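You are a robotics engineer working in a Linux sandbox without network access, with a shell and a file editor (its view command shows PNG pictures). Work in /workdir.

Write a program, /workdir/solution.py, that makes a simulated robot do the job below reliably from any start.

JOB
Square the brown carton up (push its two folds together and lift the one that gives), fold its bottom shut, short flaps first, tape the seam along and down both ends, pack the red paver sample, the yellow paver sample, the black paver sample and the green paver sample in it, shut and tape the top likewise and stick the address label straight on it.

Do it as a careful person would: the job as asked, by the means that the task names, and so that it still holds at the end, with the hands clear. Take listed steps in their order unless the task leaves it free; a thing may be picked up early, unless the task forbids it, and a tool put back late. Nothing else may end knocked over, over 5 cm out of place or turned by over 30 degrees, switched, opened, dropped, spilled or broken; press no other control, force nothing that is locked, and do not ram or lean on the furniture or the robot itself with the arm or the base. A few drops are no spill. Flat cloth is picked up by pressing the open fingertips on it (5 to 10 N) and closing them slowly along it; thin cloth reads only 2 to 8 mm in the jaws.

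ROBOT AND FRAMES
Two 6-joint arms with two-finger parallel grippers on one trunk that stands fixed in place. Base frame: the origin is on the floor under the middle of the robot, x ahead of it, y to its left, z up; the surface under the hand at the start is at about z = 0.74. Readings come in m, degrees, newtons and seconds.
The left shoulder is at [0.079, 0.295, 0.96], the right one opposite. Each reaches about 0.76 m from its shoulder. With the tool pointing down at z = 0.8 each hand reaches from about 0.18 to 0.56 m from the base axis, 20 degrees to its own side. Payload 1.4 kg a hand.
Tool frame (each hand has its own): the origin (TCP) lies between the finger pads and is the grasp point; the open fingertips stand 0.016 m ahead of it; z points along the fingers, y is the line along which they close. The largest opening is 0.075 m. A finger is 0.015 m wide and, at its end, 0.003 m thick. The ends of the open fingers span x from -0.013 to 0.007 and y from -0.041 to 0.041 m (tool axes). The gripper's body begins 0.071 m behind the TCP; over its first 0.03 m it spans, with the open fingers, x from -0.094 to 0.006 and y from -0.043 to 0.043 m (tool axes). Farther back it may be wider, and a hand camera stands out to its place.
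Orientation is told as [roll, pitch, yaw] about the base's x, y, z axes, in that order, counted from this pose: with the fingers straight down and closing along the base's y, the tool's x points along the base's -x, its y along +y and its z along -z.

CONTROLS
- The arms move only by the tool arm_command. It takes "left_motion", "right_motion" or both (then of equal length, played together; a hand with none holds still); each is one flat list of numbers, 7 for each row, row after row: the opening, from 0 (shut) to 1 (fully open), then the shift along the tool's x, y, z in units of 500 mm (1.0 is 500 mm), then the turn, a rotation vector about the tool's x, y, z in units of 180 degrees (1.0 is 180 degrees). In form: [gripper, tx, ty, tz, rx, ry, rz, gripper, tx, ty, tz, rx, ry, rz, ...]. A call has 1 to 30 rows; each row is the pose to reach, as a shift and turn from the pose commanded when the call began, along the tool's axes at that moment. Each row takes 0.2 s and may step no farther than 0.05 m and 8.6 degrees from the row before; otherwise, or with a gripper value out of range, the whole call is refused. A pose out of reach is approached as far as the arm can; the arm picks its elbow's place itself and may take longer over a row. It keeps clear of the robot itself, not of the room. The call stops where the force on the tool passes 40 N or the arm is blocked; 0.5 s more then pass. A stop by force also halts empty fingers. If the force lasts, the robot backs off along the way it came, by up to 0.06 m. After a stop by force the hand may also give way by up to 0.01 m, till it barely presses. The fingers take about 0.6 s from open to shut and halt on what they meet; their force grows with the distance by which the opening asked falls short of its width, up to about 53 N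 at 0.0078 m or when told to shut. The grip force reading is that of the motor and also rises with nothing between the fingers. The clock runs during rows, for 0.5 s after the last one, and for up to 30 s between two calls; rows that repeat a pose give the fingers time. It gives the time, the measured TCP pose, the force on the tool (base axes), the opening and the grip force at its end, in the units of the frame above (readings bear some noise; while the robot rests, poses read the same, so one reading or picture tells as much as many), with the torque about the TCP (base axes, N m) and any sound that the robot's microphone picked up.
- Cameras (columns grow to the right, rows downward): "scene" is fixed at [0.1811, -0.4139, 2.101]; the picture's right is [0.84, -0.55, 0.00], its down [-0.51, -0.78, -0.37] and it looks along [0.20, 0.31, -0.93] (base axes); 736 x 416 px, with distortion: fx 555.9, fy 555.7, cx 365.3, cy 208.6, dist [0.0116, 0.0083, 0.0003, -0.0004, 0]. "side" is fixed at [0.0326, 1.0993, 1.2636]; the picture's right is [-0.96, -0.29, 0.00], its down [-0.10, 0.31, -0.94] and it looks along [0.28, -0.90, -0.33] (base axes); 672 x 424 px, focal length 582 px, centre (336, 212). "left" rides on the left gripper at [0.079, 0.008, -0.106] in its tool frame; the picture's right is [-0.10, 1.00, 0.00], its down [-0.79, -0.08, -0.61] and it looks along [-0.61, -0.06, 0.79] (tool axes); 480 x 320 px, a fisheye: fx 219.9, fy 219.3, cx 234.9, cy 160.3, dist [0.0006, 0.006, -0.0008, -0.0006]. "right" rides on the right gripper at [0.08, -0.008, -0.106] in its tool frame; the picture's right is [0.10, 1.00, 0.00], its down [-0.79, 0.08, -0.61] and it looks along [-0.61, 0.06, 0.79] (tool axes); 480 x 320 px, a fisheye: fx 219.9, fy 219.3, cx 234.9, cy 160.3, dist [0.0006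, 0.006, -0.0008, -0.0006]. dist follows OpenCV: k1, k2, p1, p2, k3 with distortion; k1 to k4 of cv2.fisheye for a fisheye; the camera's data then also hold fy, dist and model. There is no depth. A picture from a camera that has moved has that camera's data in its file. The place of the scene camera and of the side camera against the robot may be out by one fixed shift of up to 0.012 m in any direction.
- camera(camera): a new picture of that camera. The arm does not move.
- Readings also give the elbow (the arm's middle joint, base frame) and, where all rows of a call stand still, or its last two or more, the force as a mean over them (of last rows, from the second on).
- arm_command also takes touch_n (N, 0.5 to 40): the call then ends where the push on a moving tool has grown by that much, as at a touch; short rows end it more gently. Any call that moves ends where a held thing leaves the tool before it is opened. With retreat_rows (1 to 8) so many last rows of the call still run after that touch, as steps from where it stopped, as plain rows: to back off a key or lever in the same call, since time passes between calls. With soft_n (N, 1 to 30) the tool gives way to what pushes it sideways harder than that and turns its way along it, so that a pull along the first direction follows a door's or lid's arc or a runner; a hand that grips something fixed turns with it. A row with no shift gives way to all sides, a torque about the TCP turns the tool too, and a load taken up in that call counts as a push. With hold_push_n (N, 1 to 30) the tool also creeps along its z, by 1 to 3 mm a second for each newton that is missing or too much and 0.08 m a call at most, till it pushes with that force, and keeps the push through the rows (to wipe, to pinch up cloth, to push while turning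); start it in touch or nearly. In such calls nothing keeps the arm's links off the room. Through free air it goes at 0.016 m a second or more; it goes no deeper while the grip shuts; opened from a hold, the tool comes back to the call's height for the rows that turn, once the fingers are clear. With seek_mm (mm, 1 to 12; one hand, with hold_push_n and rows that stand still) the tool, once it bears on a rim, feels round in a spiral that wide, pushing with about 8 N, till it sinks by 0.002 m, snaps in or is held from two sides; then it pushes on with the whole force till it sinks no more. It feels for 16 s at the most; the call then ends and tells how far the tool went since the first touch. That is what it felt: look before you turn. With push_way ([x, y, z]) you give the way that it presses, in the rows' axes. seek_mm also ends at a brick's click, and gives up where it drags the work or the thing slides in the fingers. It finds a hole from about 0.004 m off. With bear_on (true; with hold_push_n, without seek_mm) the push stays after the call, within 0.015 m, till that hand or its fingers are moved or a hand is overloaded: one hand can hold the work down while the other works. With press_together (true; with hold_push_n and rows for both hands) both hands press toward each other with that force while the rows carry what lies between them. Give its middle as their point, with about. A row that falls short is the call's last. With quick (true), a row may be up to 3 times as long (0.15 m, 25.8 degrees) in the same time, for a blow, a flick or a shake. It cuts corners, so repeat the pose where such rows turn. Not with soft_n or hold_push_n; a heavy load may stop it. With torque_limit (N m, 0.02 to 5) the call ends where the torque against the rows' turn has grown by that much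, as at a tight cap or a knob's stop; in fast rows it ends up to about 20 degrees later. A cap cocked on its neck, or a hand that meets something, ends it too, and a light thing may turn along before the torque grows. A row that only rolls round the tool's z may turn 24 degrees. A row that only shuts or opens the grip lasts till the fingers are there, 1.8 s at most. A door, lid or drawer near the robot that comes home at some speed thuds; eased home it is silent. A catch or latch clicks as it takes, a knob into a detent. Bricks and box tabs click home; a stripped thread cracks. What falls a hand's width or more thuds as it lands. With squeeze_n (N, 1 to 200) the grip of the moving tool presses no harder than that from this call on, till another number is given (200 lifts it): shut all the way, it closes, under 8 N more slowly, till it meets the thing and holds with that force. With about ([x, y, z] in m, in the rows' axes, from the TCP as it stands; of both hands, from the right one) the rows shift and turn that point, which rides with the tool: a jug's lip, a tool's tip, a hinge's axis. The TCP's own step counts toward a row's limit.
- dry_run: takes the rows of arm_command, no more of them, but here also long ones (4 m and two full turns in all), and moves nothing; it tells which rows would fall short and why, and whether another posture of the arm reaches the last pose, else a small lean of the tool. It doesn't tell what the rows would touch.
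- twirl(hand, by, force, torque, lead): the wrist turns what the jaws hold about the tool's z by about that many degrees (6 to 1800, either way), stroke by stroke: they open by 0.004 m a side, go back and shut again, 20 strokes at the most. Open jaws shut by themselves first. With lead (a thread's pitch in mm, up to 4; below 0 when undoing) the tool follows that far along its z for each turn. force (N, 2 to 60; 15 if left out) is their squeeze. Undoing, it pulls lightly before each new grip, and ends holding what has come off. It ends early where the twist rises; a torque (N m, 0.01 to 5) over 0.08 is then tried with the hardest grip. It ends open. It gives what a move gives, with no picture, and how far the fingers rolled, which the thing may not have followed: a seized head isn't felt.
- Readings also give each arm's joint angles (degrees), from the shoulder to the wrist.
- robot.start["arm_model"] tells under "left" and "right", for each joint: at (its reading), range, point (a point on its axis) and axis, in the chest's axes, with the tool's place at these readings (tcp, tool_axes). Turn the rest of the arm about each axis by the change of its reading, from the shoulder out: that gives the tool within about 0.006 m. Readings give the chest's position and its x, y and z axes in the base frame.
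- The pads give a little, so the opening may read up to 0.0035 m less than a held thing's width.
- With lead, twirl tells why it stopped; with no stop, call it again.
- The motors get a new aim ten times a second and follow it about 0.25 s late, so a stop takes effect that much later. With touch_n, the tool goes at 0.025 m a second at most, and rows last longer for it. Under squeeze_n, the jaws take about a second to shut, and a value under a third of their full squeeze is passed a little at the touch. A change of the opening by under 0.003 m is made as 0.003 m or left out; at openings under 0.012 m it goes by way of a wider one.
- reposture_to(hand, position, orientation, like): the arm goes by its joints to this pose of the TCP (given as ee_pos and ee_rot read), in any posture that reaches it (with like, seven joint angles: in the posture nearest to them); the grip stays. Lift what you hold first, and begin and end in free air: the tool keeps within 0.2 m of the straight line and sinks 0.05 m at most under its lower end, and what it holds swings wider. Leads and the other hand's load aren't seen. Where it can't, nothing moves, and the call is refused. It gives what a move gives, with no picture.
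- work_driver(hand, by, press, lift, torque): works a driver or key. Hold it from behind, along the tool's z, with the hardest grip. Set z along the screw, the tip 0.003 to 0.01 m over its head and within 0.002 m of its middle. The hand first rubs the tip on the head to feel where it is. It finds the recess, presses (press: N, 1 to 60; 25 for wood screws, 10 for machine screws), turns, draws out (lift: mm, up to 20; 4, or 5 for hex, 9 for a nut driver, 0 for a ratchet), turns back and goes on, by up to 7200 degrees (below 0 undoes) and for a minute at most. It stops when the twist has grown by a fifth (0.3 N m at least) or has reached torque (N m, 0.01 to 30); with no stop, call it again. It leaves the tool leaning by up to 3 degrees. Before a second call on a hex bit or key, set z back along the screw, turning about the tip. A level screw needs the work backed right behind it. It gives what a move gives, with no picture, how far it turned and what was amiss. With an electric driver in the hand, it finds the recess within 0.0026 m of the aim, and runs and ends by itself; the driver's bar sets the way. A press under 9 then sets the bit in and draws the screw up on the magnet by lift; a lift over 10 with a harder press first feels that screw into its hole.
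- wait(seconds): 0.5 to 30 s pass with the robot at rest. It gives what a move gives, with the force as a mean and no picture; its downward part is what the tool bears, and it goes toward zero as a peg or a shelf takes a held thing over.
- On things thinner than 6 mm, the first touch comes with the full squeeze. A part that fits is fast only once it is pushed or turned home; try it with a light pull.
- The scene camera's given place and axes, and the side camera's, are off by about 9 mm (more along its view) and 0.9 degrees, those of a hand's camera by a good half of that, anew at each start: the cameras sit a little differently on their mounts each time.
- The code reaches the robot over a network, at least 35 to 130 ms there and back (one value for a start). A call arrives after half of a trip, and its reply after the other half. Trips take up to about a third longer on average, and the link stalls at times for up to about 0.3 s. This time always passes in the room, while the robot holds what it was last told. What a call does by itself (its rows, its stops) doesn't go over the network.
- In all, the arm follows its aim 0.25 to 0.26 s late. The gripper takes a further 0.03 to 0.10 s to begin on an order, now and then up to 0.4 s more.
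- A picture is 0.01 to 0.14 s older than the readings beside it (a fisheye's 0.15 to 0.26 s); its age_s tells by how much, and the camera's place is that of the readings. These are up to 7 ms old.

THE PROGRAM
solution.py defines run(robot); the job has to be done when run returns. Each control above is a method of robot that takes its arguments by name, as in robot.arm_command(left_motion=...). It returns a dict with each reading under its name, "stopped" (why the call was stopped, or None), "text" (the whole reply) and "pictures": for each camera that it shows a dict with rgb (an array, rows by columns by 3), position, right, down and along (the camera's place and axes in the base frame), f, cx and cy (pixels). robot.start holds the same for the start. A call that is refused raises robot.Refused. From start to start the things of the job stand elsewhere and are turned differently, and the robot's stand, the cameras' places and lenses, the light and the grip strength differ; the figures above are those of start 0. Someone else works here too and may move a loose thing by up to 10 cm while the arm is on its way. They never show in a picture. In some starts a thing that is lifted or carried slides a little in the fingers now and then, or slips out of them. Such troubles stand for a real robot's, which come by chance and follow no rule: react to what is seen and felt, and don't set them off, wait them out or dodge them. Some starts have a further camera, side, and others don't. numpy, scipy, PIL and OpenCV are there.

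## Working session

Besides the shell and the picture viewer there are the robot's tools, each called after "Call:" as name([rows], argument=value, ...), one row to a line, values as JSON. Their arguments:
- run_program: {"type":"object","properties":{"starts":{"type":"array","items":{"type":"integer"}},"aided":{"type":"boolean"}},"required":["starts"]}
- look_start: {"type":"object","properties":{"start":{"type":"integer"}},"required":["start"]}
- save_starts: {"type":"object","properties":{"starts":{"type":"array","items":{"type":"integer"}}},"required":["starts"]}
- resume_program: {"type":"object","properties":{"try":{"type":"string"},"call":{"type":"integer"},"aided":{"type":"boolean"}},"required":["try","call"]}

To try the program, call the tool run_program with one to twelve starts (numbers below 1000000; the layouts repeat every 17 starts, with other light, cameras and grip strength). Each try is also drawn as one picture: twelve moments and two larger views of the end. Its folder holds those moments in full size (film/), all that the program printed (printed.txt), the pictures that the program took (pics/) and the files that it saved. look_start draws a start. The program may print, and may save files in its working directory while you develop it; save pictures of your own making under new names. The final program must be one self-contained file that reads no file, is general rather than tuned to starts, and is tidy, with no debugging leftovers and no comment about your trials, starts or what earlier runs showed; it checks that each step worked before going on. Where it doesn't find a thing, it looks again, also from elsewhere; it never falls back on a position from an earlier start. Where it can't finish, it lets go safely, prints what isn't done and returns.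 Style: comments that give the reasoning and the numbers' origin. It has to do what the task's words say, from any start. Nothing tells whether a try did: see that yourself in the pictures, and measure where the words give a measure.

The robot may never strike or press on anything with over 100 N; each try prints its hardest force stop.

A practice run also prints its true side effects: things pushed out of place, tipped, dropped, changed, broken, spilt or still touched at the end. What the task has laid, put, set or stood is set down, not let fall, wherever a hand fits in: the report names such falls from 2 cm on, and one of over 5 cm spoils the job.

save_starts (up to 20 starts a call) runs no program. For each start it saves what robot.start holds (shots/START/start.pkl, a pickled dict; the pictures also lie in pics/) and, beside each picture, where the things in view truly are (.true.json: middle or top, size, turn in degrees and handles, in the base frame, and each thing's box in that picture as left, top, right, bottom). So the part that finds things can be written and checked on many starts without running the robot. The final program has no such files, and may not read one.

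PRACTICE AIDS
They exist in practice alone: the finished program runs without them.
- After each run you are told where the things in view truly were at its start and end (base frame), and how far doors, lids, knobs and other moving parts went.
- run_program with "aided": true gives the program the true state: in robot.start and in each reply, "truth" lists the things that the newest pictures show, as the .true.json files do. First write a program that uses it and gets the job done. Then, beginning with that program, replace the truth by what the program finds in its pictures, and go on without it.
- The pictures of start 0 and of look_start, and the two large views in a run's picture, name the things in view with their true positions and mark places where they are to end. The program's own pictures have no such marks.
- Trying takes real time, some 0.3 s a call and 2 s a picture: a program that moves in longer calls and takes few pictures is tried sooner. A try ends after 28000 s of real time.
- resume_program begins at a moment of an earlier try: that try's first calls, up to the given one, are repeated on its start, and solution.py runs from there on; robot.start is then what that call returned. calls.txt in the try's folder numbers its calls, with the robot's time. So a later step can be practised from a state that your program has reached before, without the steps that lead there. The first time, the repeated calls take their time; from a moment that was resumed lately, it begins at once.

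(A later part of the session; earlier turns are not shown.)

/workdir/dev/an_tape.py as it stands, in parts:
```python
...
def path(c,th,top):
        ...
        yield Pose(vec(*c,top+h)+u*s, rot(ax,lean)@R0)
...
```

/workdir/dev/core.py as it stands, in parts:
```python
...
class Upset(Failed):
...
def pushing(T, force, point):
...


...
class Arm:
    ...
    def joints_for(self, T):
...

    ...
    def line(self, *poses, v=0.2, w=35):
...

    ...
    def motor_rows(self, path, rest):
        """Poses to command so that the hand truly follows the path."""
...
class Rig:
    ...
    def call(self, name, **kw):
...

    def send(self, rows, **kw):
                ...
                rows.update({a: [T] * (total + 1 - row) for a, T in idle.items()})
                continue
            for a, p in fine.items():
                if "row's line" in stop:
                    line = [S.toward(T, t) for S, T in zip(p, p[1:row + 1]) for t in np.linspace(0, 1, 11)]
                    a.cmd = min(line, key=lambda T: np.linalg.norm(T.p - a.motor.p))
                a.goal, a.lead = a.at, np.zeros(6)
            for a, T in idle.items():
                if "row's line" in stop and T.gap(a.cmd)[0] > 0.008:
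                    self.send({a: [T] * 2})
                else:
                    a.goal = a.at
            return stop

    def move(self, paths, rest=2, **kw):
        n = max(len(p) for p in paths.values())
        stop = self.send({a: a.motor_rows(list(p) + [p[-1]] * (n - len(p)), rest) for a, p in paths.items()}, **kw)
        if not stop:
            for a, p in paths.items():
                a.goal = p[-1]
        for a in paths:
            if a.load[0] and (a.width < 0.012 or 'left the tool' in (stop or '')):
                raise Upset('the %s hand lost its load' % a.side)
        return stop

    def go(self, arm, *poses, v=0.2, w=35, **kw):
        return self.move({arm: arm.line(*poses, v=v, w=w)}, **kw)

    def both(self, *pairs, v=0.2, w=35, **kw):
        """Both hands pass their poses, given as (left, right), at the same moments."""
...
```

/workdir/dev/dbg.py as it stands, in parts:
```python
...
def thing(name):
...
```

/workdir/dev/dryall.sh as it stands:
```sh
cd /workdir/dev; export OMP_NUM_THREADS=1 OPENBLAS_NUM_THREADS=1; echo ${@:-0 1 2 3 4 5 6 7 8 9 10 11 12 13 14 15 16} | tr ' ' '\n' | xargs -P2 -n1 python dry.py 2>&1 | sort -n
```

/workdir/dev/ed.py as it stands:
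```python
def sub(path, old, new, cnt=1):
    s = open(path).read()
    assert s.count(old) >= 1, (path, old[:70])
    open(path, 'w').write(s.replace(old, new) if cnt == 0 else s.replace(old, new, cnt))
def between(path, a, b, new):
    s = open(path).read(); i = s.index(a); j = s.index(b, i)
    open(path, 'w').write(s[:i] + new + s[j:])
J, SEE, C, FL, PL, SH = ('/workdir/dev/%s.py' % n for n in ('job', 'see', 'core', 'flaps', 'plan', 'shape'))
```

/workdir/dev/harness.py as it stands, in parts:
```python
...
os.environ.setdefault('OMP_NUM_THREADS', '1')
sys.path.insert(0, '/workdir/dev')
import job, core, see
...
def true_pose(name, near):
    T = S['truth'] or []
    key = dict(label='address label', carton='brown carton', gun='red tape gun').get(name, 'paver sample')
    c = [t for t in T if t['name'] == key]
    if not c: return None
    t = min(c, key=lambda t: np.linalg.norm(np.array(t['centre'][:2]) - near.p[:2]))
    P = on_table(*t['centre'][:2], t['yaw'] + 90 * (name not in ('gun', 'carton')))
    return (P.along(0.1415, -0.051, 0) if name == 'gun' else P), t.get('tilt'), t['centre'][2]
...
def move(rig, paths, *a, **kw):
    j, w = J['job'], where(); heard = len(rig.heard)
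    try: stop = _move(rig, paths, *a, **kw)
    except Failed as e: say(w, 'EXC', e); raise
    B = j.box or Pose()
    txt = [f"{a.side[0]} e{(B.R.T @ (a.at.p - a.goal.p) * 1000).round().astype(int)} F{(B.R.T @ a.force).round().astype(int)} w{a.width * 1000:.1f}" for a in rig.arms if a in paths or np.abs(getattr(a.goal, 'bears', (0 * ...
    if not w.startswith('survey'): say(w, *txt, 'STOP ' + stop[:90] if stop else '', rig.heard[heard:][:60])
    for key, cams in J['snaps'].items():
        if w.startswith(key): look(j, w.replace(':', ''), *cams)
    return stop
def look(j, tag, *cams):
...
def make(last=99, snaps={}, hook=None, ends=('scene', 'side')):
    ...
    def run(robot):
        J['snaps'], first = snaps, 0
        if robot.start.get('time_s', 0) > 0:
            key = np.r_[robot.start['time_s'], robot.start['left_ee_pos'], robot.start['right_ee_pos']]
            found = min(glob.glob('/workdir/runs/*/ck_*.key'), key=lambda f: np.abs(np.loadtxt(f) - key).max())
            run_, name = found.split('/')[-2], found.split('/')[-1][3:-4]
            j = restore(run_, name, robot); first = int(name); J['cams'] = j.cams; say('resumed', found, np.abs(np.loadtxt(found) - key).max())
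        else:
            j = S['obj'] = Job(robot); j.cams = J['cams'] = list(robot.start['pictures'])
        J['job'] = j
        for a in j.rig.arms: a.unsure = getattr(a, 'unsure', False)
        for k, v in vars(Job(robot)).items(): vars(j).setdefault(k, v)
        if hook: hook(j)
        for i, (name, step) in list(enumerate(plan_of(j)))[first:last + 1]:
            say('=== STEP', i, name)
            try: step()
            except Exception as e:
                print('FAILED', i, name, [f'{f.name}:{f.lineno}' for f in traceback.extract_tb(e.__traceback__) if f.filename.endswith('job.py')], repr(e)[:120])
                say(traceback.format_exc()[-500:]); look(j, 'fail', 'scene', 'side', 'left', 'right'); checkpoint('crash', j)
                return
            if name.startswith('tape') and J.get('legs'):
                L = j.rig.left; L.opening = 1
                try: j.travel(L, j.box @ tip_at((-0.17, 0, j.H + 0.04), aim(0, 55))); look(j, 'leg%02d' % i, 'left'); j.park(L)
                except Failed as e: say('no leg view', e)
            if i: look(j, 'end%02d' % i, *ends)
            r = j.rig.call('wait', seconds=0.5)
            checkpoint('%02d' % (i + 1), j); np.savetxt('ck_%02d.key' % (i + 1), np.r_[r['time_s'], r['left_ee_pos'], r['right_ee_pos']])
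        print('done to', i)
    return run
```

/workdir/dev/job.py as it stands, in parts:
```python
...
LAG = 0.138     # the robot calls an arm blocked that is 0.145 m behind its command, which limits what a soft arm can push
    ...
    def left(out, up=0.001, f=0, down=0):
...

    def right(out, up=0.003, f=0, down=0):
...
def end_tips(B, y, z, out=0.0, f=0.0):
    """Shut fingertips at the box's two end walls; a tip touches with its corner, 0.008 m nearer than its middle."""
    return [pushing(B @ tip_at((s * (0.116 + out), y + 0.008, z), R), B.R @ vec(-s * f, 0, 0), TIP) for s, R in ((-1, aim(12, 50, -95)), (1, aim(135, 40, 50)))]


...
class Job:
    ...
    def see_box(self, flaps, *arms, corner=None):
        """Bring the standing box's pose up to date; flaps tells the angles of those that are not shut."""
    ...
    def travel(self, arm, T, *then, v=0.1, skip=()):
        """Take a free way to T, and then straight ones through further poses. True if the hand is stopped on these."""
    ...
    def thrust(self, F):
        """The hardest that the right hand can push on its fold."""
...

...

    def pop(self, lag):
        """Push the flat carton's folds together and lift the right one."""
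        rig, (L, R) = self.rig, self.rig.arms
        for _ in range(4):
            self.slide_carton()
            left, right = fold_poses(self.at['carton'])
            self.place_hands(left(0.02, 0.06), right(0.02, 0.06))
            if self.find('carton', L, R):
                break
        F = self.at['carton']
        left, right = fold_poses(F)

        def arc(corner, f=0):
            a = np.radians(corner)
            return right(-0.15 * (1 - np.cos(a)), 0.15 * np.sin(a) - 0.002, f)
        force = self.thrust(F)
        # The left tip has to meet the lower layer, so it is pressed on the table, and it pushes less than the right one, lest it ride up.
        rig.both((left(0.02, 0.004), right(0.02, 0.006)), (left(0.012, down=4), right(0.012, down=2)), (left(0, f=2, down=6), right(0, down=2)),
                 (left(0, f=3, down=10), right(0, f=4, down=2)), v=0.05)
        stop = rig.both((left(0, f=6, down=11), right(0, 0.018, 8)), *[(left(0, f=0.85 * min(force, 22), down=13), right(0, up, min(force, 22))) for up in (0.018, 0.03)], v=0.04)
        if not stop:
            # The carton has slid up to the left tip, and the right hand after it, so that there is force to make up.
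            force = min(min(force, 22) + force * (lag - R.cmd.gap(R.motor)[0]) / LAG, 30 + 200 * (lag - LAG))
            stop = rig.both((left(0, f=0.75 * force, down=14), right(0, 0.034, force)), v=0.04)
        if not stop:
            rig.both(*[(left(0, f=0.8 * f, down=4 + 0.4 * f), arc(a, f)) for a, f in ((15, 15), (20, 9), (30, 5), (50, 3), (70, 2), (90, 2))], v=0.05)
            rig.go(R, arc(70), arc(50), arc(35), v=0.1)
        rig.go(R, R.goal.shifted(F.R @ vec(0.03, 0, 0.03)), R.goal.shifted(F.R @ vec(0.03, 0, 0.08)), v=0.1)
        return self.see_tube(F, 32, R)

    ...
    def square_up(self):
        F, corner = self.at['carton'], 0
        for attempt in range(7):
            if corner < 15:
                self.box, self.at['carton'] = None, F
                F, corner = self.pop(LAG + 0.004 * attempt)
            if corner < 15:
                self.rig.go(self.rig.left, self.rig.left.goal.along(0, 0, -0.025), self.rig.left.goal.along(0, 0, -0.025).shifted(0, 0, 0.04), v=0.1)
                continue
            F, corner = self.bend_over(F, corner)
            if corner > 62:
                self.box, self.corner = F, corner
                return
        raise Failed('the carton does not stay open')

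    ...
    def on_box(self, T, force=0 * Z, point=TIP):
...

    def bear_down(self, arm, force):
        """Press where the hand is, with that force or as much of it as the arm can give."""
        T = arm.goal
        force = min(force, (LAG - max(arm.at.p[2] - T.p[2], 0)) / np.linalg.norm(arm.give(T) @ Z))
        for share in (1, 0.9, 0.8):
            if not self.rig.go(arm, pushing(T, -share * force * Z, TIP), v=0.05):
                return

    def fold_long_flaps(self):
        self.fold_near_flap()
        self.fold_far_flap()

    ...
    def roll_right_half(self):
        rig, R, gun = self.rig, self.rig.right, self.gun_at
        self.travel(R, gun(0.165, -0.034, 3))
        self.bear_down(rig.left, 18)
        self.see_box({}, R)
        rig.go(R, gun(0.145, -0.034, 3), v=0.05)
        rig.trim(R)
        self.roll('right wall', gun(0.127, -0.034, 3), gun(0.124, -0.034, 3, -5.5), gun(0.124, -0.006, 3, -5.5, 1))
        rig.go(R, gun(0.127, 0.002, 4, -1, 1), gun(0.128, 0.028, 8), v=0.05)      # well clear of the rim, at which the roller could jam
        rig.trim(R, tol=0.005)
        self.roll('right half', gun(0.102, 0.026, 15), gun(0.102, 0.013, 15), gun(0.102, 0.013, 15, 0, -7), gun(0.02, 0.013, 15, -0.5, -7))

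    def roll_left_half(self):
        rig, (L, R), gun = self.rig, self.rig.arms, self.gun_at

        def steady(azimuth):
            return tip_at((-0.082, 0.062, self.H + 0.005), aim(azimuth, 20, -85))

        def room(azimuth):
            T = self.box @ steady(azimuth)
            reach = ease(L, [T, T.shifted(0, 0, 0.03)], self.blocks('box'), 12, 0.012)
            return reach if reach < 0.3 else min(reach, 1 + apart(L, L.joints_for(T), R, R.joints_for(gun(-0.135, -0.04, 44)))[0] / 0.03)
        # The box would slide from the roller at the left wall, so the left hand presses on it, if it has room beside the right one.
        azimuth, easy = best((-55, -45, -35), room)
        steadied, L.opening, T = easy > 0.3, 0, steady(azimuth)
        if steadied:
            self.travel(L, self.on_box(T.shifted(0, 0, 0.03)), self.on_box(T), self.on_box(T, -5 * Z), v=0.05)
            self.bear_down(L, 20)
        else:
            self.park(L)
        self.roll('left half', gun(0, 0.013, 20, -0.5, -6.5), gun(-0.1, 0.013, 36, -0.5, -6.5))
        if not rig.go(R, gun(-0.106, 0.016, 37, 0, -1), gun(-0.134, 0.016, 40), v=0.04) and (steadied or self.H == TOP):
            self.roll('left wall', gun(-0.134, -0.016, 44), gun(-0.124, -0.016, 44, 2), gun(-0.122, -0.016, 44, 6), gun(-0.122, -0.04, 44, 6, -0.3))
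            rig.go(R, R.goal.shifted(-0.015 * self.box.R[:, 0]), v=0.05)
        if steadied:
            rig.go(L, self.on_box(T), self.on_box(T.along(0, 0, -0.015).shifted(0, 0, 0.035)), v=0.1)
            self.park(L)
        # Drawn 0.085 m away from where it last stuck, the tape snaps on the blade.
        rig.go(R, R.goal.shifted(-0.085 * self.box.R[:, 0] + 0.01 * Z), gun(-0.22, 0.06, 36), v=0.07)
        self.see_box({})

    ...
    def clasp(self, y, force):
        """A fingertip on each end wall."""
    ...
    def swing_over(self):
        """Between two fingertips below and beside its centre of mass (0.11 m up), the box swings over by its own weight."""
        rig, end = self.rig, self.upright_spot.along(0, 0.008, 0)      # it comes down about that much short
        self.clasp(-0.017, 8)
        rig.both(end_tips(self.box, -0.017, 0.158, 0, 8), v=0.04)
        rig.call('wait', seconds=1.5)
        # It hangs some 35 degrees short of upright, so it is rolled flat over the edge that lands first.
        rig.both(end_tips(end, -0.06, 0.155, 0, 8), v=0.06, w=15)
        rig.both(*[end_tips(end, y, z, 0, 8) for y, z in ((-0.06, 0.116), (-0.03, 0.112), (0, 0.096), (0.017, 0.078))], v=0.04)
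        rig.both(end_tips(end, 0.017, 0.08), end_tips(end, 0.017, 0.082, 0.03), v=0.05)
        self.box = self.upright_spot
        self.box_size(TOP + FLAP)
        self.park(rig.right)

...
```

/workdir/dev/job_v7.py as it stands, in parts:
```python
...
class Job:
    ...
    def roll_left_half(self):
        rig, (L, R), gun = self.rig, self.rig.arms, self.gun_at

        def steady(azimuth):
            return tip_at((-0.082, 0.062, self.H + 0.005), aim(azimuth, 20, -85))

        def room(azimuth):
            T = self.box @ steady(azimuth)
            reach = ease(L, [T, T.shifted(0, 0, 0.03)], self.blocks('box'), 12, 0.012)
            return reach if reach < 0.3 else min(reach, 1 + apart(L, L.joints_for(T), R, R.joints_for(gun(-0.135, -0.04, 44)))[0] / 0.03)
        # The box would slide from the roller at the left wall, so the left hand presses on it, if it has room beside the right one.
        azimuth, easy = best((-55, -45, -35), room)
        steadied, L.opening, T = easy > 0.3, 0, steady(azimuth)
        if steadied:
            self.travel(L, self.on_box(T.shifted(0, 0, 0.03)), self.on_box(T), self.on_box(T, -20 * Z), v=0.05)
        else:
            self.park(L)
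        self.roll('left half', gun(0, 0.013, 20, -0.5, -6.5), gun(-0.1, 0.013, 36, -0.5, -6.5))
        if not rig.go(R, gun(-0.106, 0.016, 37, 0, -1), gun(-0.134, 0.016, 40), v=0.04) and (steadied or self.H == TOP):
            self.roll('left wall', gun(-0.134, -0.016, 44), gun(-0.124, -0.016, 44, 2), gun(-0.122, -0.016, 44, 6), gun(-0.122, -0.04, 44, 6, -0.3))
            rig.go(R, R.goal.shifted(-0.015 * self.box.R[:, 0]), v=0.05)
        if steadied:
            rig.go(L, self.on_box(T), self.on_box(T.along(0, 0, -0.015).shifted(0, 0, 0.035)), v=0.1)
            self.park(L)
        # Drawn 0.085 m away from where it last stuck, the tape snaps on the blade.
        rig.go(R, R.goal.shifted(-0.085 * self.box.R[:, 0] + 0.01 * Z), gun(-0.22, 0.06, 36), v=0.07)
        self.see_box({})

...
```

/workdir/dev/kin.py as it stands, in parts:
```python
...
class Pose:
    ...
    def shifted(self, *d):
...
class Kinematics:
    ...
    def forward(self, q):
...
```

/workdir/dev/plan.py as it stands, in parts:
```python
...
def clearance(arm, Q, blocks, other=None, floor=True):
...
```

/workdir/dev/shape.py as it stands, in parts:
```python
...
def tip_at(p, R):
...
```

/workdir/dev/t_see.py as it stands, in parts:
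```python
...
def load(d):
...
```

```bash
cd /workdir/dev; sed -i "s/        print('done to', i)/        print('done to', last)/" harness.py; cat > ../solution.py <<'E'
import sys; sys.path.insert(0, '/workdir/dev')
import harness
from harness import *
def hook(j):
    rig, (L, R) = j.rig, j.rig.arms
    j.see_box({}, L)
    j.clasp(-0.017, 8)
    def rep(t, stop): print(t, stop, [(np.round(a.cmd.gap(a.motor), 3), a.motor.p.round(3), a.force.round()) for a in rig.arms], thing('brown carton')['tilt'])
    rep('a', None)
    rep('b', rig.both(end_tips(j.box, -0.017, 0.158, 0, 8), v=0.04, rest=0))
    look(j, 'lift', 'side')
    rep('c', rig.both(end_tips(j.box, -0.017, 0.158, 0, 8), v=0.04, rest=1))
    look(j, 'lift', 'side')
run = harness.make(last=-1, hook=hook)
E
```

```text
(no output)
```

Call:
resume_program(try="083_start108", call=201, aided=true)

```text
start 108: the program ran to its end; ended at 441 s after 13 calls; force stops 0; side effects: none; picture: runs/085_start108/film.png
truly, at the start (base frame, m): brown carton middle [0.504, -0.159, 0.742], turned -110.0 degrees; paver sample middle [0.539, 0.231, 0.757], turned 59.0 degrees; brown carton inside top [0.464, -0.145, 0.818], turned -110.0 degrees; paver sample middle [0.411, 0.154, 0.757], turned -96.0 degrees; paver sample middle [0.396, 0.244, 0.757], turned 97.0 degrees; paver sample middle [0.548, 0.123, 0.757], turned 46.0 degrees; address label middle [0.693, 0.14, 0.815], turned -77.0 degrees; brown carton left bottom flap middle [0.439, -0.098, 0.748], turned to 0.0 degrees (shut 90.0, open 0.0); brown carton front bottom flap middle [0.423, -0.129, 0.742], turned to 0.0 degrees (shut 90.0, open 0.0); brown carton back bottom flap middle [0.371, -0.27, 0.751], turned to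 0.0 degrees (shut 90.0, open 0.0); brown carton left wall middle [0.516, -0.126, 0.748], turned to 2.0 degrees (shut 90.0, open 0.0); brown carton right bottom flap middle [0.362, -0.304, 0.744], turned to -0.0 degrees (shut 90.0, open 0.0); brown carton back wall middle [0.452, -0.3, 0.751], turned to 178.0 degrees (shut 90.0, open 0.0); brown carton left top flap middle [0.593, -0.155, 0.748], turned to 0.0 degrees (shut 90.0, open 0.0); brown carton front top flap middle [0.585, -0.189, 0.742], turned to 0.0 degrees (shut 90.0, open 0.0)
truly, at the end (base frame, m): brown carton middle [0.469, -0.118, 0.876], turned -56.0 degrees; paver sample middle [0.539, 0.231, 0.757], turned 59.0 degrees; paver sample middle [0.411, 0.154, 0.757], turned -96.0 degrees; paver sample middle [0.396, 0.244, 0.757], turned 97.0 degrees; paver sample middle [0.548, 0.123, 0.757], turned 46.0 degrees; address label middle [0.693, 0.14, 0.815], turned -77.0 degrees; brown carton left top flap middle [0.316, -0.092, 0.891], turned to 0.8 degrees (shut 90.0, open 0.0); brown carton right top flap middle [0.441, -0.276, 0.891], turned to -0.0 degrees (shut 90.0, open 0.0); brown carton left wall middle [0.359, -0.062, 0.827], turned to 87.4 degrees (shut 90.0, open 0.0); brown carton right wall middle [0.485, -0.247, 0.827], turned to 87.4 degrees (shut 90.0, open 0.0); brown carton front top flap middle [0.423, -0.15, 0.942], turned to 1.2 degrees (shut 90.0, open 0.0); brown carton front bottom flap middle [0.47, -0.118, 0.814], turned to 90.3 degrees (shut 90.0, open 0.0); brown carton back top flap middle [0.329, -0.222, 0.845], turned to -0.5 degrees (shut 90.0, open 0.0); brown carton back wall middle [0.374, -0.191, 0.778], turned to 92.6 degrees (shut 90.0, open 0.0); brown carton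 back bottom flap middle [0.424, -0.157, 0.765], turned to 90.2 degrees (shut 90.0, open 0.0); red tape gun middle [0.443, -0.604, 0.769], turned 24.0 degrees
truly, parts that move: brown carton left bottom flap turns from 90 (shut) to 0 (open) degrees: 0 at the start, 0 to 90 on the way, 89.9 at the end; brown carton front bottom flap turns from 90 (shut) to 0 (open) degrees: 0 at the start, 0 to 90.3 on the way, 90.3 at the end; brown carton back bottom flap turns from 90 (shut) to 0 (open) degrees: 0 at the start, 0 to 90.3 on the way, 90.2 at the end; brown carton left wall turns from 90 (shut) to 0 (open) degrees: 2 at the start, 2 to 87.4 on the way, 87.4 at the end; brown carton right bottom flap turns from 90 (shut) to 0 (open) degrees: -0 at the start, -0 to 90 on the way, 89.9 at the end; brown carton back wall turns from 90 (shut) to 0 (open) degrees: 178 at the start, 92.6 to 178 on the way, 92.6 at the end; brown carton left top flap turns from 90 (shut) to 0 (open) degrees: 0 at the start, 0 to 0.8 on the way, 0.8 at the end; brown carton front top flap turns from 90 (shut) to 0 (open) degrees: 0 at the start, 0 to 1.3 on the way, 1.2 at the end
a None [(array([ 0.058, 11.236]), array([ 0.338, -0.072,  0.857]), array([-7.,  8.,  0.])), (array([0.04 , 9.334]), array([ 0.492, -0.259,  0.839]), array([ 5., -6., -3.]))] 90
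b None [(array([ 0.071, 12.064]), array([ 0.338, -0.069,  0.913]), array([-4.,  5., -5.])), (array([0.041, 7.898]), array([ 0.489, -0.258,  0.915]), array([ 5., -5., -3.]))] 119
c stopped in row 2 (left hand): the arm was blocked; the commanded pose is now the measured one [(array([0., 0.]), array([ 0.333, -0.068,  0.91 ]), array([ 2., -0.,  0.])), (array([0., 0.]), array([ 0.489, -0.26 ,  0.914]), array([ 0., -1.,  1.]))] 132
done to -1
```

```bash
cd /workdir/dev; cat > ../solution.py <<'E'
import sys; sys.path.insert(0, '/workdir/dev')
import harness
from harness import *
def hook(j):
    rig, (L, R) = j.rig, j.rig.arms
    R.opening = 0
    for dip, x, off in ((28, 0.56, 0), (45, 0.5, 0), (65, 0.45, 0), (45, 0.5, -0.02)):
        T = tip_at((x, -0.41, TABLE + 0.003 + off), aim(0, dip, 90))
        j.travel(R, T.shifted(0, 0, 0.05), T.shifted(0, 0, -off))
        out = []
        for f in (4, 6, 8, 10, 12, 14, 16, 18, 20, 22, 24, 27, 30):
            stop = rig.go(R, pushing(T, -f * Z, TIP), v=0.05)
            if stop: out.append('STOP at %d %s' % (f, stop[30:70])); break
            out.append('%.0f:%.0f/%.0f' % (np.linalg.norm(R.force), 1000 * R.cmd.gap(R.motor)[0], R.cmd.gap(R.motor)[1]))
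        print(dip, off, *out)
        rig.go(R, Pose(T.p, T.R).shifted(0, 0, 0.06))
run = harness.make(last=-1, hook=hook)
E
```

```text
(no output)
```

Call:
resume_program(try="083_start108", call=201, aided=true)

```text
start 108: the program ran to its end; ended at 495 s after 54 calls; force stops 0; side effects: none; picture: runs/086_start108/film.png
truly, at the start (base frame, m): brown carton middle [0.504, -0.159, 0.742], turned -110.0 degrees; paver sample middle [0.539, 0.231, 0.757], turned 59.0 degrees; brown carton inside top [0.464, -0.145, 0.818], turned -110.0 degrees; paver sample middle [0.411, 0.154, 0.757], turned -96.0 degrees; paver sample middle [0.396, 0.244, 0.757], turned 97.0 degrees; paver sample middle [0.548, 0.123, 0.757], turned 46.0 degrees; address label middle [0.693, 0.14, 0.815], turned -77.0 degrees; brown carton left bottom flap middle [0.439, -0.098, 0.748], turned to 0.0 degrees (shut 90.0, open 0.0); brown carton front bottom flap middle [0.423, -0.129, 0.742], turned to 0.0 degrees (shut 90.0, open 0.0); brown carton back bottom flap middle [0.371, -0.27, 0.751], turned to 0.0 degrees (shut 90.0, open 0.0); brown carton left wall middle [0.516, -0.126, 0.748], turned to 2.0 degrees (shut 90.0, open 0.0); brown carton right bottom flap middle [0.362, -0.304, 0.744], turned to -0.0 degrees (shut 90.0, open 0.0); brown carton back wall middle [0.452, -0.3, 0.751], turned to 178.0 degrees (shut 90.0, open 0.0); brown carton left top flap middle [0.593, -0.155, 0.748], turned to 0.0 degrees (shut 90.0, open 0.0); brown carton front top flap middle [0.585, -0.189, 0.742], turned to 0.0 degrees (shut 90.0, open 0.0)
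truly, at the end (base frame, m): brown carton middle [0.37, -0.194, 0.864], turned -51.0 degrees; paver sample middle [0.539, 0.231, 0.757], turned 59.0 degrees; brown carton inside top [0.43, -0.146, 0.906], turned -51.0 degrees; paver sample middle [0.411, 0.154, 0.757], turned -96.0 degrees; paver sample middle [0.396, 0.244, 0.757], turned 97.0 degrees; paver sample middle [0.548, 0.123, 0.757], turned 46.0 degrees; address label middle [0.693, 0.14, 0.815], turned -77.0 degrees; red tape gun middle [0.443, -0.604, 0.769], turned 24.0 degrees; brown carton right wall middle [0.503, -0.235, 0.864], turned to 87.4 degrees (shut 90.0, open 0.0); brown carton right bottom flap middle [0.48, -0.205, 0.908], turned to 90.0 degrees (shut 90.0, open 0.0); brown carton front top flap middle [0.371, -0.194, 0.778], turned to 1.3 degrees (shut 90.0, open 0.0); brown carton front bottom flap middle [0.4, -0.17, 0.912], turned to 90.3 degrees (shut 90.0, open 0.0); brown carton back bottom flap middle [0.464, -0.127, 0.912], turned to 90.3 degrees (shut 90.0, open 0.0); brown carton back wall middle [0.493, -0.102, 0.864], turned to 92.6 degrees (shut 90.0, open 0.0); brown carton left bottom flap middle [0.384, -0.092, 0.908], turned to 90.0 degrees (shut 90.0, open 0.0); brown carton left top flap middle [0.362, -0.062, 0.782], turned to 0.8 degrees (shut 90.0, open 0.0)
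truly, parts that move: brown carton left bottom flap turns from 90 (shut) to 0 (open) degrees: 0 at the start, 0 to 90 on the way, 90 at the end; brown carton front bottom flap turns from 90 (shut) to 0 (open) degrees: 0 at the start, 0 to 90.3 on the way, 90.3 at the end; brown carton back bottom flap turns from 90 (shut) to 0 (open) degrees: 0 at the start, 0 to 90.3 on the way, 90.3 at the end; brown carton left wall turns from 90 (shut) to 0 (open) degrees: 2 at the start, 2 to 2 on the way, 2 at the end; brown carton right bottom flap turns from 90 (shut) to 0 (open) degrees: -0 at the start, -0 to 90 on the way, 90 at the end; brown carton back wall turns from 90 (shut) to 0 (open) degrees: 178 at the start, 92.6 to 178 on the way, 92.6 at the end; brown carton left top flap turns from 90 (shut) to 0 (open) degrees: 0 at the start, 0 to 0.8 on the way, 0.8 at the end; brown carton front top flap turns from 90 (shut) to 0 (open) degrees: 0 at the start, 0 to 1.3 on the way, 1.3 at the end
28 0 4:30/5 5:47/8 6:63/11 8:79/14 11:95/17 STOP at 14  the arm was blocked (hand on something 
45 0 5:25/4 6:38/7 8:52/9 9:65/12 9:78/15 11:91/17 13:104/20 17:118/22 21:130/24 STOP at 22  the arm was blocked (hand on something 
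65 0 4:15/2 5:25/4 7:34/6 8:44/8 11:54/10 14:63/11 16:73/13 17:82/15 20:91/17 20:101/19 22:108/20 24:121/23 25:133/25
45 -0.02 17:43/7 20:56/10 21:69/12 22:82/15 24:95/17 24:108/20 27:121/22 28:134/25 27:144/27 27:154/29 STOP at 24  the arm was blocked (hand on something 
done to -1
```

```bash
cd /workdir/dev; cat > ../solution.py <<'E'
import sys; sys.path.insert(0, '/workdir/dev')
import harness
from harness import *
def hook(j):
    rig, (L, R) = j.rig, j.rig.arms
    R.opening = 0
    T = tip_at((0.56, -0.41, TABLE + 0.003), aim(0, 28, 90))
    P = lambda f: pushing(T, -f * Z, TIP)
    def test(tag, fs, rest):
        R.unsure = True
        j.travel(R, T.shifted(0, 0, 0.05), T)
        stop = rig.move({R: [P(f) for f in fs]}, rest=rest)
        print(tag, len(fs) + rest, stop and stop[:60], '%.0f:%.0f' % (np.linalg.norm(R.force), 1000 * R.cmd.gap(R.motor)[0]))
        rig.go(R, Pose(T.p, T.R).shifted(0, 0, 0.06))
    test('up and down', [3, 6, 9, 12, 15, 18, 21, 24, 21, 18, 15, 12, 9, 6], 2)
    test('up, no rest', [3, 6, 9, 12, 15, 18, 21], 0)
    test('up slow', list(range(2, 25)), 0)
    test('up, hold, down', [3, 6, 9, 12, 15, 18, 18, 18, 18, 18, 18, 15, 12, 9, 6], 2)
    test('up fast', [5, 10, 15, 20], 0)
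    test('jump from 10', [5, 10, 10, 10, 10, 15], 0)
    test('jump from 10 b', [5, 10, 10, 10, 10, 15, 20], 0)
    test('wobble', [5, 10, 15, 18, 15, 18, 15, 18, 15, 18, 10], 0)
run = harness.make(last=-1, hook=hook)
E
```

```text
(no output)
```

Call:
resume_program(try="083_start108", call=201)

```text
start 108: the program ran to its end; ended at 488 s after 40 calls; force stops 0; side effects: none; picture: runs/087_start108/film.png
truly, at the start (base frame, m): brown carton middle [0.504, -0.159, 0.742], turned -110.0 degrees; paver sample middle [0.539, 0.231, 0.757], turned 59.0 degrees; brown carton inside top [0.464, -0.145, 0.818], turned -110.0 degrees; paver sample middle [0.411, 0.154, 0.757], turned -96.0 degrees; paver sample middle [0.396, 0.244, 0.757], turned 97.0 degrees; paver sample middle [0.548, 0.123, 0.757], turned 46.0 degrees; address label middle [0.693, 0.14, 0.815], turned -77.0 degrees; brown carton left bottom flap middle [0.439, -0.098, 0.748], turned to 0.0 degrees (shut 90.0, open 0.0); brown carton front bottom flap middle [0.423, -0.129, 0.742], turned to 0.0 degrees (shut 90.0, open 0.0); brown carton back bottom flap middle [0.371, -0.27, 0.751], turned to 0.0 degrees (shut 90.0, open 0.0); brown carton left wall middle [0.516, -0.126, 0.748], turned to 2.0 degrees (shut 90.0, open 0.0); brown carton right bottom flap middle [0.362, -0.304, 0.744], turned to -0.0 degrees (shut 90.0, open 0.0); brown carton back wall middle [0.452, -0.3, 0.751], turned to 178.0 degrees (shut 90.0, open 0.0); brown carton left top flap middle [0.593, -0.155, 0.748], turned to 0.0 degrees (shut 90.0, open 0.0); brown carton front top flap middle [0.585, -0.189, 0.742], turned to 0.0 degrees (shut 90.0, open 0.0)
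truly, at the end (base frame, m): brown carton middle [0.37, -0.194, 0.864], turned -51.0 degrees; paver sample middle [0.539, 0.231, 0.757], turned 59.0 degrees; brown carton inside top [0.43, -0.146, 0.906], turned -51.0 degrees; paver sample middle [0.411, 0.154, 0.757], turned -96.0 degrees; paver sample middle [0.396, 0.244, 0.757], turned 97.0 degrees; paver sample middle [0.548, 0.123, 0.757], turned 46.0 degrees; address label middle [0.693, 0.14, 0.815], turned -77.0 degrees; brown carton right wall middle [0.503, -0.235, 0.864], turned to 87.4 degrees (shut 90.0, open 0.0); red tape gun middle [0.443, -0.604, 0.769], turned 24.0 degrees; brown carton right bottom flap middle [0.48, -0.205, 0.908], turned to 90.0 degrees (shut 90.0, open 0.0); brown carton front top flap middle [0.371, -0.194, 0.778], turned to 1.3 degrees (shut 90.0, open 0.0); brown carton front bottom flap middle [0.4, -0.17, 0.912], turned to 90.3 degrees (shut 90.0, open 0.0); brown carton back bottom flap middle [0.464, -0.127, 0.912], turned to 90.3 degrees (shut 90.0, open 0.0); brown carton back wall middle [0.493, -0.102, 0.864], turned to 92.6 degrees (shut 90.0, open 0.0); cement brick middle [0.86, -0.57, 0.775], turned -87.0 degrees; cement brick middle [0.865, -0.575, 0.845], turned -92.0 degrees
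truly, parts that move: brown carton left bottom flap turns from 90 (shut) to 0 (open) degrees: 0 at the start, 0 to 0 on the way, 0 at the end; brown carton front bottom flap turns from 90 (shut) to 0 (open) degrees: 0 at the start, 0 to 90.3 on the way, 90.3 at the end; brown carton back bottom flap turns from 90 (shut) to 0 (open) degrees: 0 at the start, 0 to 90.3 on the way, 90.3 at the end; brown carton left wall turns from 90 (shut) to 0 (open) degrees: 2 at the start, 2 to 2 on the way, 2 at the end; brown carton right bottom flap turns from 90 (shut) to 0 (open) degrees: -0 at the start, -0 to 90 on the way, 90 at the end; brown carton back wall turns from 90 (shut) to 0 (open) degrees: 178 at the start, 92.6 to 178 on the way, 92.6 at the end; brown carton left top flap turns from 90 (shut) to 0 (open) degrees: 0 at the start, 0 to 0 on the way, 0 at the end; brown carton front top flap turns from 90 (shut) to 0 (open) degrees: 0 at the start, 0 to 1.3 on the way, 1.3 at the end
up and down 16 None 9:46
up, no rest 7 stopped in row 7 (right hand): the arm was blocked (hand on  2:0
up slow 23 stopped in row 23 (right hand): the arm was blocked (hand on 2:0
up, hold, down 17 None 6:46
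up fast 4 stopped in row 4 (right hand): the arm was blocked (hand on  1:0
jump from 10 6 stopped in row 6 (right hand): the arm was blocked (hand on  2:0
jump from 10 b 7 stopped in row 7 (right hand): the arm was blocked (hand on  3:0
wobble 11 None 9:78
done to -1
```

```bash
cd /workdir; for s in 102 103 107 109 112 105 108; do grep -h " pop:" runs/083_start$s/log.txt | sed 's/  */ /g; s/\[ /[/g; s/ w0.0//g; s/^\[[0-9|]*\] //' | tail -6 | head -4 | cut -c1-70 | tr '\n' '|'; echo; done; cd dev; cat > d_blk.py <<'E'
import pickle
from job import *
np.set_printoptions(precision=3, suppress=True, linewidth=200)
def lag(arm, T):
    arm.goal = T; arm.lead = arm.bias = np.zeros(6)
    M = arm.motor_rows([T], 0)[0]; q = arm.joints_for(T)
    return round(M.gap(arm.kin.forward(q))[0], 3), arm.kin.room(q).round()
j = pickle.load(open('../runs/083_start108/ck_07.pkl','rb'))[1]; L = j.rig.left
for az, dip in ((12, 50), (12, 44), (12, 40), (12, 35), (0, 40), (20, 40)):
    print(az, dip, [lag(L, pushing(B @ tip_at((-0.116, y + 0.008, z), aim(az, dip, -95)), B.R @ vec(8, 0, 0), TIP)) for B, y, z in ((j.box, -0.017, 0.087), (j.box, -0.017, 0.158), (j.upright_spot, -0.06, 0.155), (j.upright_spot, 0.025, 0.078))])
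E
python d_blk.py | sed 's/np.float64//g'
```

```text
pop:589 l e[2 17 -3] F[0 8 13] r e[-1 -8 1] F[0 -4 4] |pop:591 l e[1 11 -2] F[1 18 14] r e[-14 29 -8] F[1 -18 0] |pop:595 l e[1 10 -2] F[-1 24 16] r e[-16 33 -5] F[2 -23 1] |pop:597 l e[3 14 -2] F[-3 6 7] r e[-3 -4 2] F[-2 -3 1] |
pop:589 l e[-8 15 0] F[0 8 16] r e[0 -6 0] F[0 -5 3] |pop:591 l e[-1 10 1] F[-5 20 16] r e[-15 26 -8] F[3 -15 0] |pop:595 l e[0 9 1] F[-5 23 17] r e[-18 31 -5] F[2 -21 2] |pop:597 l e[1 12 0] F[-2 6 8] r e[0 -5 0] F[1 -2 2] |
pop:589 l e[-3 15 -2] F[0 7 12] r e[-2 -2 -1] F[-3 -3 3] |pop:591 l e[0 10 -1] F[-5 21 15] r e[-15 26 -8] F[4 -17 -1] |pop:595 l e[-1 9 -1] F[-8 25 16] r e[-16 31 -6] F[3 -24 1] |pop:597 l e[1 12 -1] F[-1 5 7] r e[-2 -2 5] F[-5 -3 0] |
pop:589 l e[-3 20 -1] F[-2 9 16] r e[-1 -4 0] F[-1 -5 2] |pop:591 l e[0 9 0] F[-3 22 16] r e[-16 23 -4] F[4 -19 0] |pop:595 l e[0 9 1] F[-6 25 18] r e[-16 26 -3] F[7 -25 1] |pop:597 l e[0 10 0] F[-1 5 8] r e[0 -2 3] F[0 -2 1] |
pop:589 l e[-1 18 -2] F[-2 8 13] r e[0 -7 1] F[-1 -3 3] |pop:591 l e[2 12 0] F[-2 19 15] r e[-6 25 -5] F[0 -16 1] |pop:595 l e[2 11 0] F[-5 26 16] r e[-8 29 -3] F[2 -23 1] |pop:597 l e[5 14 0] F[-6 9 7] r e[0 -4 3] F[0 -2 3] |
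pop:589 l e[-2 17 -2] F[-5 10 14] r e[-2 -5 -1] F[-2 -5 2] |pop:591 l e[1 9 -1] F[0 22 14] r e[-13 30 -7] F[-1 -17 0] |pop:595 l e[1 8 0] F[0 23 16] r e[-14 34 -4] F[-1 -25 2] |pop:597 l e[3 11 -1] F[1 5 6] r e[1 -1 4] F[0 -1 1] |
pop:589 l e[0 14 -2] F[-3 7 12] r e[-2 0 -1] F[-2 -4 1] |pop:591 l e[0 6 -1] F[-1 20 14] r e[-13 30 -4] F[1 -16 0] |pop:595 l e[0 5 0] F[0 24 15] r e[-16 35 -3] F[0 -24 1] |pop:597 l e[2 12 -1] F[-2 6 7] r e[-1 -2 3] F[-2 -2 1] |
12 50 [((0.059), (13.0)), ((0.053), (13.0)), ((0.053), (15.0)), ((0.055), (27.0))]
12 44 [((0.055), (14.0)), ((0.049), (14.0)), ((0.049), (16.0)), ((0.051), (27.0))]
12 40 [((0.052), (14.0)), ((0.046), (14.0)), ((0.046), (16.0)), ((0.048), (27.0))]
12 35 [((0.047), (14.0)), ((0.042), (15.0)), ((0.042), (16.0)), ((0.043), (26.0))]
0 40 [((0.05), (25.0)), ((0.045), (25.0)), ((0.045), (28.0)), ((0.044), (37.0))]
20 40 [((0.052), (6.0)), ((0.047), (6.0)), ((0.047), (8.0)), ((0.05), (19.0))]
```

```bash
cd /workdir/dev; cat > e1.py <<'E'
from ed import *
between(J, "        force = self.thrust(F)\n", "        rig.go(R, R.goal.shifted(F.R @ vec(0.03, 0, 0.03))", '''        force = min(self.thrust(F), 22) + more
        # The left tip has to meet the lower layer, so it is pressed on the table, and it pushes less than the right one, lest it ride up.
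        rig.both((left(0.02, 0.004), right(0.02, 0.006)), (left(0.012, down=4), right(0.012, down=2)), (left(0, f=2, down=6), right(0, down=2)),
                 (left(0, f=3, down=10), right(0, f=4, down=2)), v=0.05)
        # The sheet slides and shortens by some 0.03 m, which costs 4.5 N. Only a call's last row counts as blocked, so the hard push and its end are one call.
        hard = [(left(0, f=0.85 * force, down=13), right(0, up, force)) for up in (0.018, 0.03)] + [(left(0, f=0.9 * force, down=14), right(0, 0.034, force + 4.5))] * 5
        easing = [(left(0, f=0.8 * f, down=4 + 0.4 * f), arc(a, f)) for a, f in ((15, 15), (20, 9), (30, 5), (50, 3), (70, 2), (90, 2))]
        if not rig.both((left(0, f=6, down=11), right(0, 0.018, 8)), *hard, *easing[:3], v=0.04, rest=0):
            rig.both(*easing[3:], v=0.05)
            rig.go(R, arc(70), arc(50), arc(35), v=0.1)
''')
sub(J, "def pop(self, lag):", "def pop(self, more):")
sub(J, "self.pop(LAG + 0.004 * attempt)", "self.pop(min(attempt, 3))")
between(J, "    def bear_down(self", "    def fold_long_flaps", "")
sub(J, "        self.bear_down(rig.left, 18)\n", "        rig.go(rig.left, pushing(rig.left.goal, -16.5 * Z, TIP))\n")
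sub(J, """self.on_box(T), self.on_box(T, -5 * Z), v=0.05)
            self.bear_down(L, 20)
""", """self.on_box(T), self.on_box(T, -20 * Z), v=0.05)
""")
sub(J, "aim(12, 50, -95)", "aim(12, 42, -95)")
sub(J, "rig.both(end_tips(self.box, -0.017, 0.158, 0, 8), v=0.04)", "rig.both(*[end_tips(self.box, -0.017, z, 0, 8) for z in (0.166, 0.158)], v=0.04)")
sub(C, """                if "row's line" in stop and T.gap(a.cmd)[0] > 0.008:""", """                if T.gap(a.cmd)[0] > 0.008:""")
sub(C, """                raise Upset('the %s hand lost its load' % a.side)
        return stop
""", """                raise Upset('the %s hand lost its load' % a.side)
        ends = {a: (p[-1], *getattr(p[-1], 'bears', (0 * Z, TIP))) for a, p in paths.items()}
        if 'blocked' in (stop or '') and any(np.linalg.norm(force) > 9 for _, force, _ in ends.values()):
            return self.move({a: a.line(pushing(T, -0.85 * force, point)) for a, (T, force, point) in ends.items()})
        return stop
""")
E
python e1.py; grep -n "pop\|travel" dry.py | head; (time bash dryall.sh) 2>&1 | cut -c1-260
```

```text
41:        while f and (not f.f_code.co_filename.endswith('job.py') or f.f_code.co_name in ('travel', 'park', 'release', 'roll')): f = f.f_back
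64:            if t['name'] == 'paver sample': self.at[p.pop(0)] = on_table(x, y, t['yaw'] + 90)
0 (0.41 -0.11 -56) (0.43 -0.19 -92) (0.62 -0.61 25) t 768 cpu 38 puts 6 nudges 0 slides 6 take:371fix=3 place_hands:229fix=6 roll_left_half:925fix=7 roll_left_half:930fix=6 
1 (0.41 -0.11 -56) (0.43 -0.23 -92) (0.65 -0.61 25) t 725 cpu 31 puts 5 nudges 0 slides 2 place_hands:229fix=6 take:363fix=6 roll_left_half:925fix=7 roll_left_half:930fix=6 
2 (0.41 -0.11 -56) (0.43 -0.13 -84) (0.65 -0.61 25) t 823 cpu 43 puts 8 nudges 6 slides 4 place_hands:229fix=6 nudge:461l=9 take:363fix=6 nudge:461fix=-2 roll_left_half:925fix=7 roll_left_half:930fix=6 
3 (0.41 -0.11 -56) (0.43 -0.19 -92) (0.44 -0.58 25) t 787 cpu 47 puts 6 nudges 0 slides 10 slide_carton:570fix=6 place_hands:229fix=6 roll_left_half:925fix=7 roll_left_half:930fix=6 
4 (0.41 -0.11 -56) (0.43 -0.13 -84) (0.45 -0.52 40) t 745 cpu 38 puts 6 nudges 0 slides 2 place_hands:229fix=6 roll_left_half:925fix=7 roll_left_half:930fix=6 
5 (0.41 -0.11 -56) (0.45 -0.11 -84) (0.44 -0.63 25) t 791 cpu 49 puts 7 nudges 0 slides 8 put:390fix=8 slide_carton:570fix=5 bend_over:629fix=7 place_hands:229fix=6 take:363fix=8 take:366fix=8 take:371fix=8 take:356fix=9 roll_left_half:925fix=7 roll_left_half:
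6 (0.41 -0.11 -56) (0.47 -0.15 -92) (0.59 -0.58 25) t 694 cpu 28 puts 4 nudges 0 slides 2 roll_left_half:930fix=8 
7 (0.41 -0.11 -56) (0.43 -0.13 -84) (0.45 -0.52 40) t 757 cpu 41 puts 7 nudges 0 slides 4 place_hands:229fix=6 take:360fix=7 take:363fix=5 take:366fix=9 take:371fix=7 roll_left_half:925fix=7 roll_left_half:930fix=6 
8 (0.41 -0.11 -56) (0.47 -0.09 -84) (0.54 -0.47 40) t 769 cpu 35 puts 7 nudges 3 slides 2 place_hands:229fix=6 nudge:461l=8 roll_left_half:925fix=7 roll_left_half:930fix=6 
9 (0.41 -0.11 -56) (0.43 -0.11 -92) (0.48 -0.48 55) t 742 cpu 33 puts 6 nudges 0 slides 2 bend_over:629fix=9 place_hands:229fix=6 take:363fix=6 roll_left_half:925fix=7 roll_left_half:930fix=6 
10 (0.41 -0.11 -56) (0.41 -0.23 -100) (0.62 -0.61 25) t 753 cpu 37 puts 6 nudges 0 slides 4 take:363fix=6 place_hands:229fix=6 roll_left_half:923gap=16 roll_left_half:924gap=17 roll_left_half:925fix=7 roll_left_half:930fix=6 
11 (0.41 -0.11 -56) (0.45 -0.13 -84) (0.51 -0.52 40) t 713 cpu 29 puts 4 nudges 0 slides 5 place_hands:229fix=6 roll_left_half:925fix=7 roll_left_half:930fix=6 
12 (0.42 -0.11 -56) (0.47 -0.09 -84) (0.54 -0.47 40) t 737 cpu 32 puts 6 nudges 0 slides 2 roll_left_half:930fix=8 
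13 (0.41 -0.11 -56) (0.43 -0.13 -84) (0.48 -0.52 40) t 773 cpu 45 puts 6 nudges 0 slides 9 place_hands:229fix=6 roll_left_half:925fix=7 roll_left_half:930fix=6 
14 (0.41 -0.11 -56) (0.43 -0.13 -84) (0.54 -0.54 40) t 764 cpu 35 puts 6 nudges 4 slides 2 place_hands:229fix=9 roll_left_half:925fix=7 roll_left_half:930fix=6 
15 (0.41 -0.11 -56) (0.43 -0.25 -84) (0.47 -0.63 25) t 783 cpu 47 puts 7 nudges 0 slides 6 take:363fix=7 place_hands:229fix=6 roll_left_half:925fix=7 roll_left_half:930fix=6 stick_label:1084l=9 
16 (0.41 -0.11 -56) (0.43 -0.27 -92) (0.65 -0.63 25) t 773 cpu 36 puts 7 nudges 0 slides 5 put:388r=6 put:390r=7 put:392r=5 slide_carton:568r=9 take:356r=6 take:360r=7 take:363r=8 take:366r=9 take:371r=6 roll_right_half:895r=7 put:391r=9 place_hands:229fix=6 p

real	5m30.479s
user	10m29.193s
sys	0m14.136s
```

```bash
cd /workdir/dev; sed -n 30,58p dry.py; cat > d_blk.py <<'E'
import pickle
from job import *
np.set_printoptions(precision=3, suppress=True, linewidth=200)
j = pickle.load(open('../runs/083_start102/ck_07.pkl','rb'))[1]; L = j.rig.left; L.opening = 0
for dip in (50, 46, 42):
    print(dip, [clearance(L, L.joints_for(B @ tip_at((-0.116 - out, y + 0.008, z), aim(12, dip, -95))), [PLATFORM], floor=False).round(3) for B, y, z, out in ((j.spot, -0.017, 0.087, 0.03), (j.spot, -0.017, 0.087, 0), (j.upright_spot, -0.06, 0.116, 0), (j.upright_spot, 0.025, 0.078, 0.03))])
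E
python d_blk.py
```

```text
t8 = np.linspace(0, 1, 8)[:, None]
def links(a, q):
    T, P, A = a.kin.frames(q); p = [P[2], P[3], P[4], T @ vec(-0.044, 0, -0.07), T.p]
    return np.array([a + t8 * (b - a) for a, b in zip(p, p[1:])])
OK = np.array([[148, 142, 140, 133], [142, 138, 131, 131], [140, 131, 115, 92], [133, 131, 92, 45]]) / 1000
def guard(a, b): return (np.linalg.norm(a[:, None, :, None] - b[None, :, None], axis=-1).min((2, 3)) - OK).min()
def watch(j, bot):
    rig, move = j.rig, j.rig.move; bot.seen = []
    def spy(paths, **kw):
        r = move(paths, **kw)
        f = sys._getframe(1)
        while f and (not f.f_code.co_filename.endswith('job.py') or f.f_code.co_name in ('travel', 'park', 'release', 'roll')): f = f.f_back
        if f and hasattr(j, 'wall'):
            fixed = j.blocks('box', 'carton', 'gun', *PAVERS, *['label'] * (f.f_code.co_name == 'stick_label')) + [PLATFORM]
            n = max(map(len, paths.values())); idx = sorted({*range(0, n, 2), n - 1})
            Q = {a: np.array([a.joints_for(paths[a][min(i, len(paths[a]) - 1)] if a in paths else a.goal) for i in idx]) for a in rig.arms}
            B = [body_balls(a, Q[a]) for a in rig.arms]
            gap = min(between(*[np.c_[C[i], r] for C, r in B]) for i in range(len(idx)))
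            if len(paths) == 2 or 1: gap = min(gap, 0.012 + min(guard(*[links(a, Q[a][i]) for a in rig.arms]) for i in range(len(idx))))
            bot.seen.append((f'{f.f_code.co_name}:{f.f_lineno}', {a.side: int(a.kin.room(Q[a]).min()) for a in paths}, gap, bot.t, min(nocarry(a, Q[a], fixed) for a in paths)))
        for a in rig.arms: a.q = a.joints_for(a.goal)
        return r
    rig.move = spy
class Dry(Job):
    def look(self, *a): return [Pic()]
    def find(self, name, *a):
        return True
    def see_tube(self, F, corner, *a): return F, corner
    def see_box(self, flaps, *a, corner=None): return corner or 0
50 [array([0.024]), array([0.038]), array([0.044]), array([0.053])]
46 [array([0.017]), array([0.031]), array([0.037]), array([0.05])]
42 [array([0.009]), array([0.024]), array([0.03]), array([0.044])]
```

```bash
cd /workdir/dev; sed -i 's/aim(12, 42, -95)/aim(12, 47, -95)/' job.py; python - <<'E'
from ed import *
sub('/workdir/dev/harness.py', """ w{a.width * 1000:.1f}" for a in rig.arms""", """ w{a.width * 1000:.1f}" + (f" lag{a.cmd.gap(a.motor)[0] * 1000:.0f}" if a.cmd.gap(a.motor)[0] > 0.04 else '') for a in rig.arms""")
E
cat > ../solution.py <<'E'
import sys; sys.path.insert(0, '/workdir/dev')
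import harness
run = harness.make(last=7, ends=('scene',))
E
```

```text
(no output)
```

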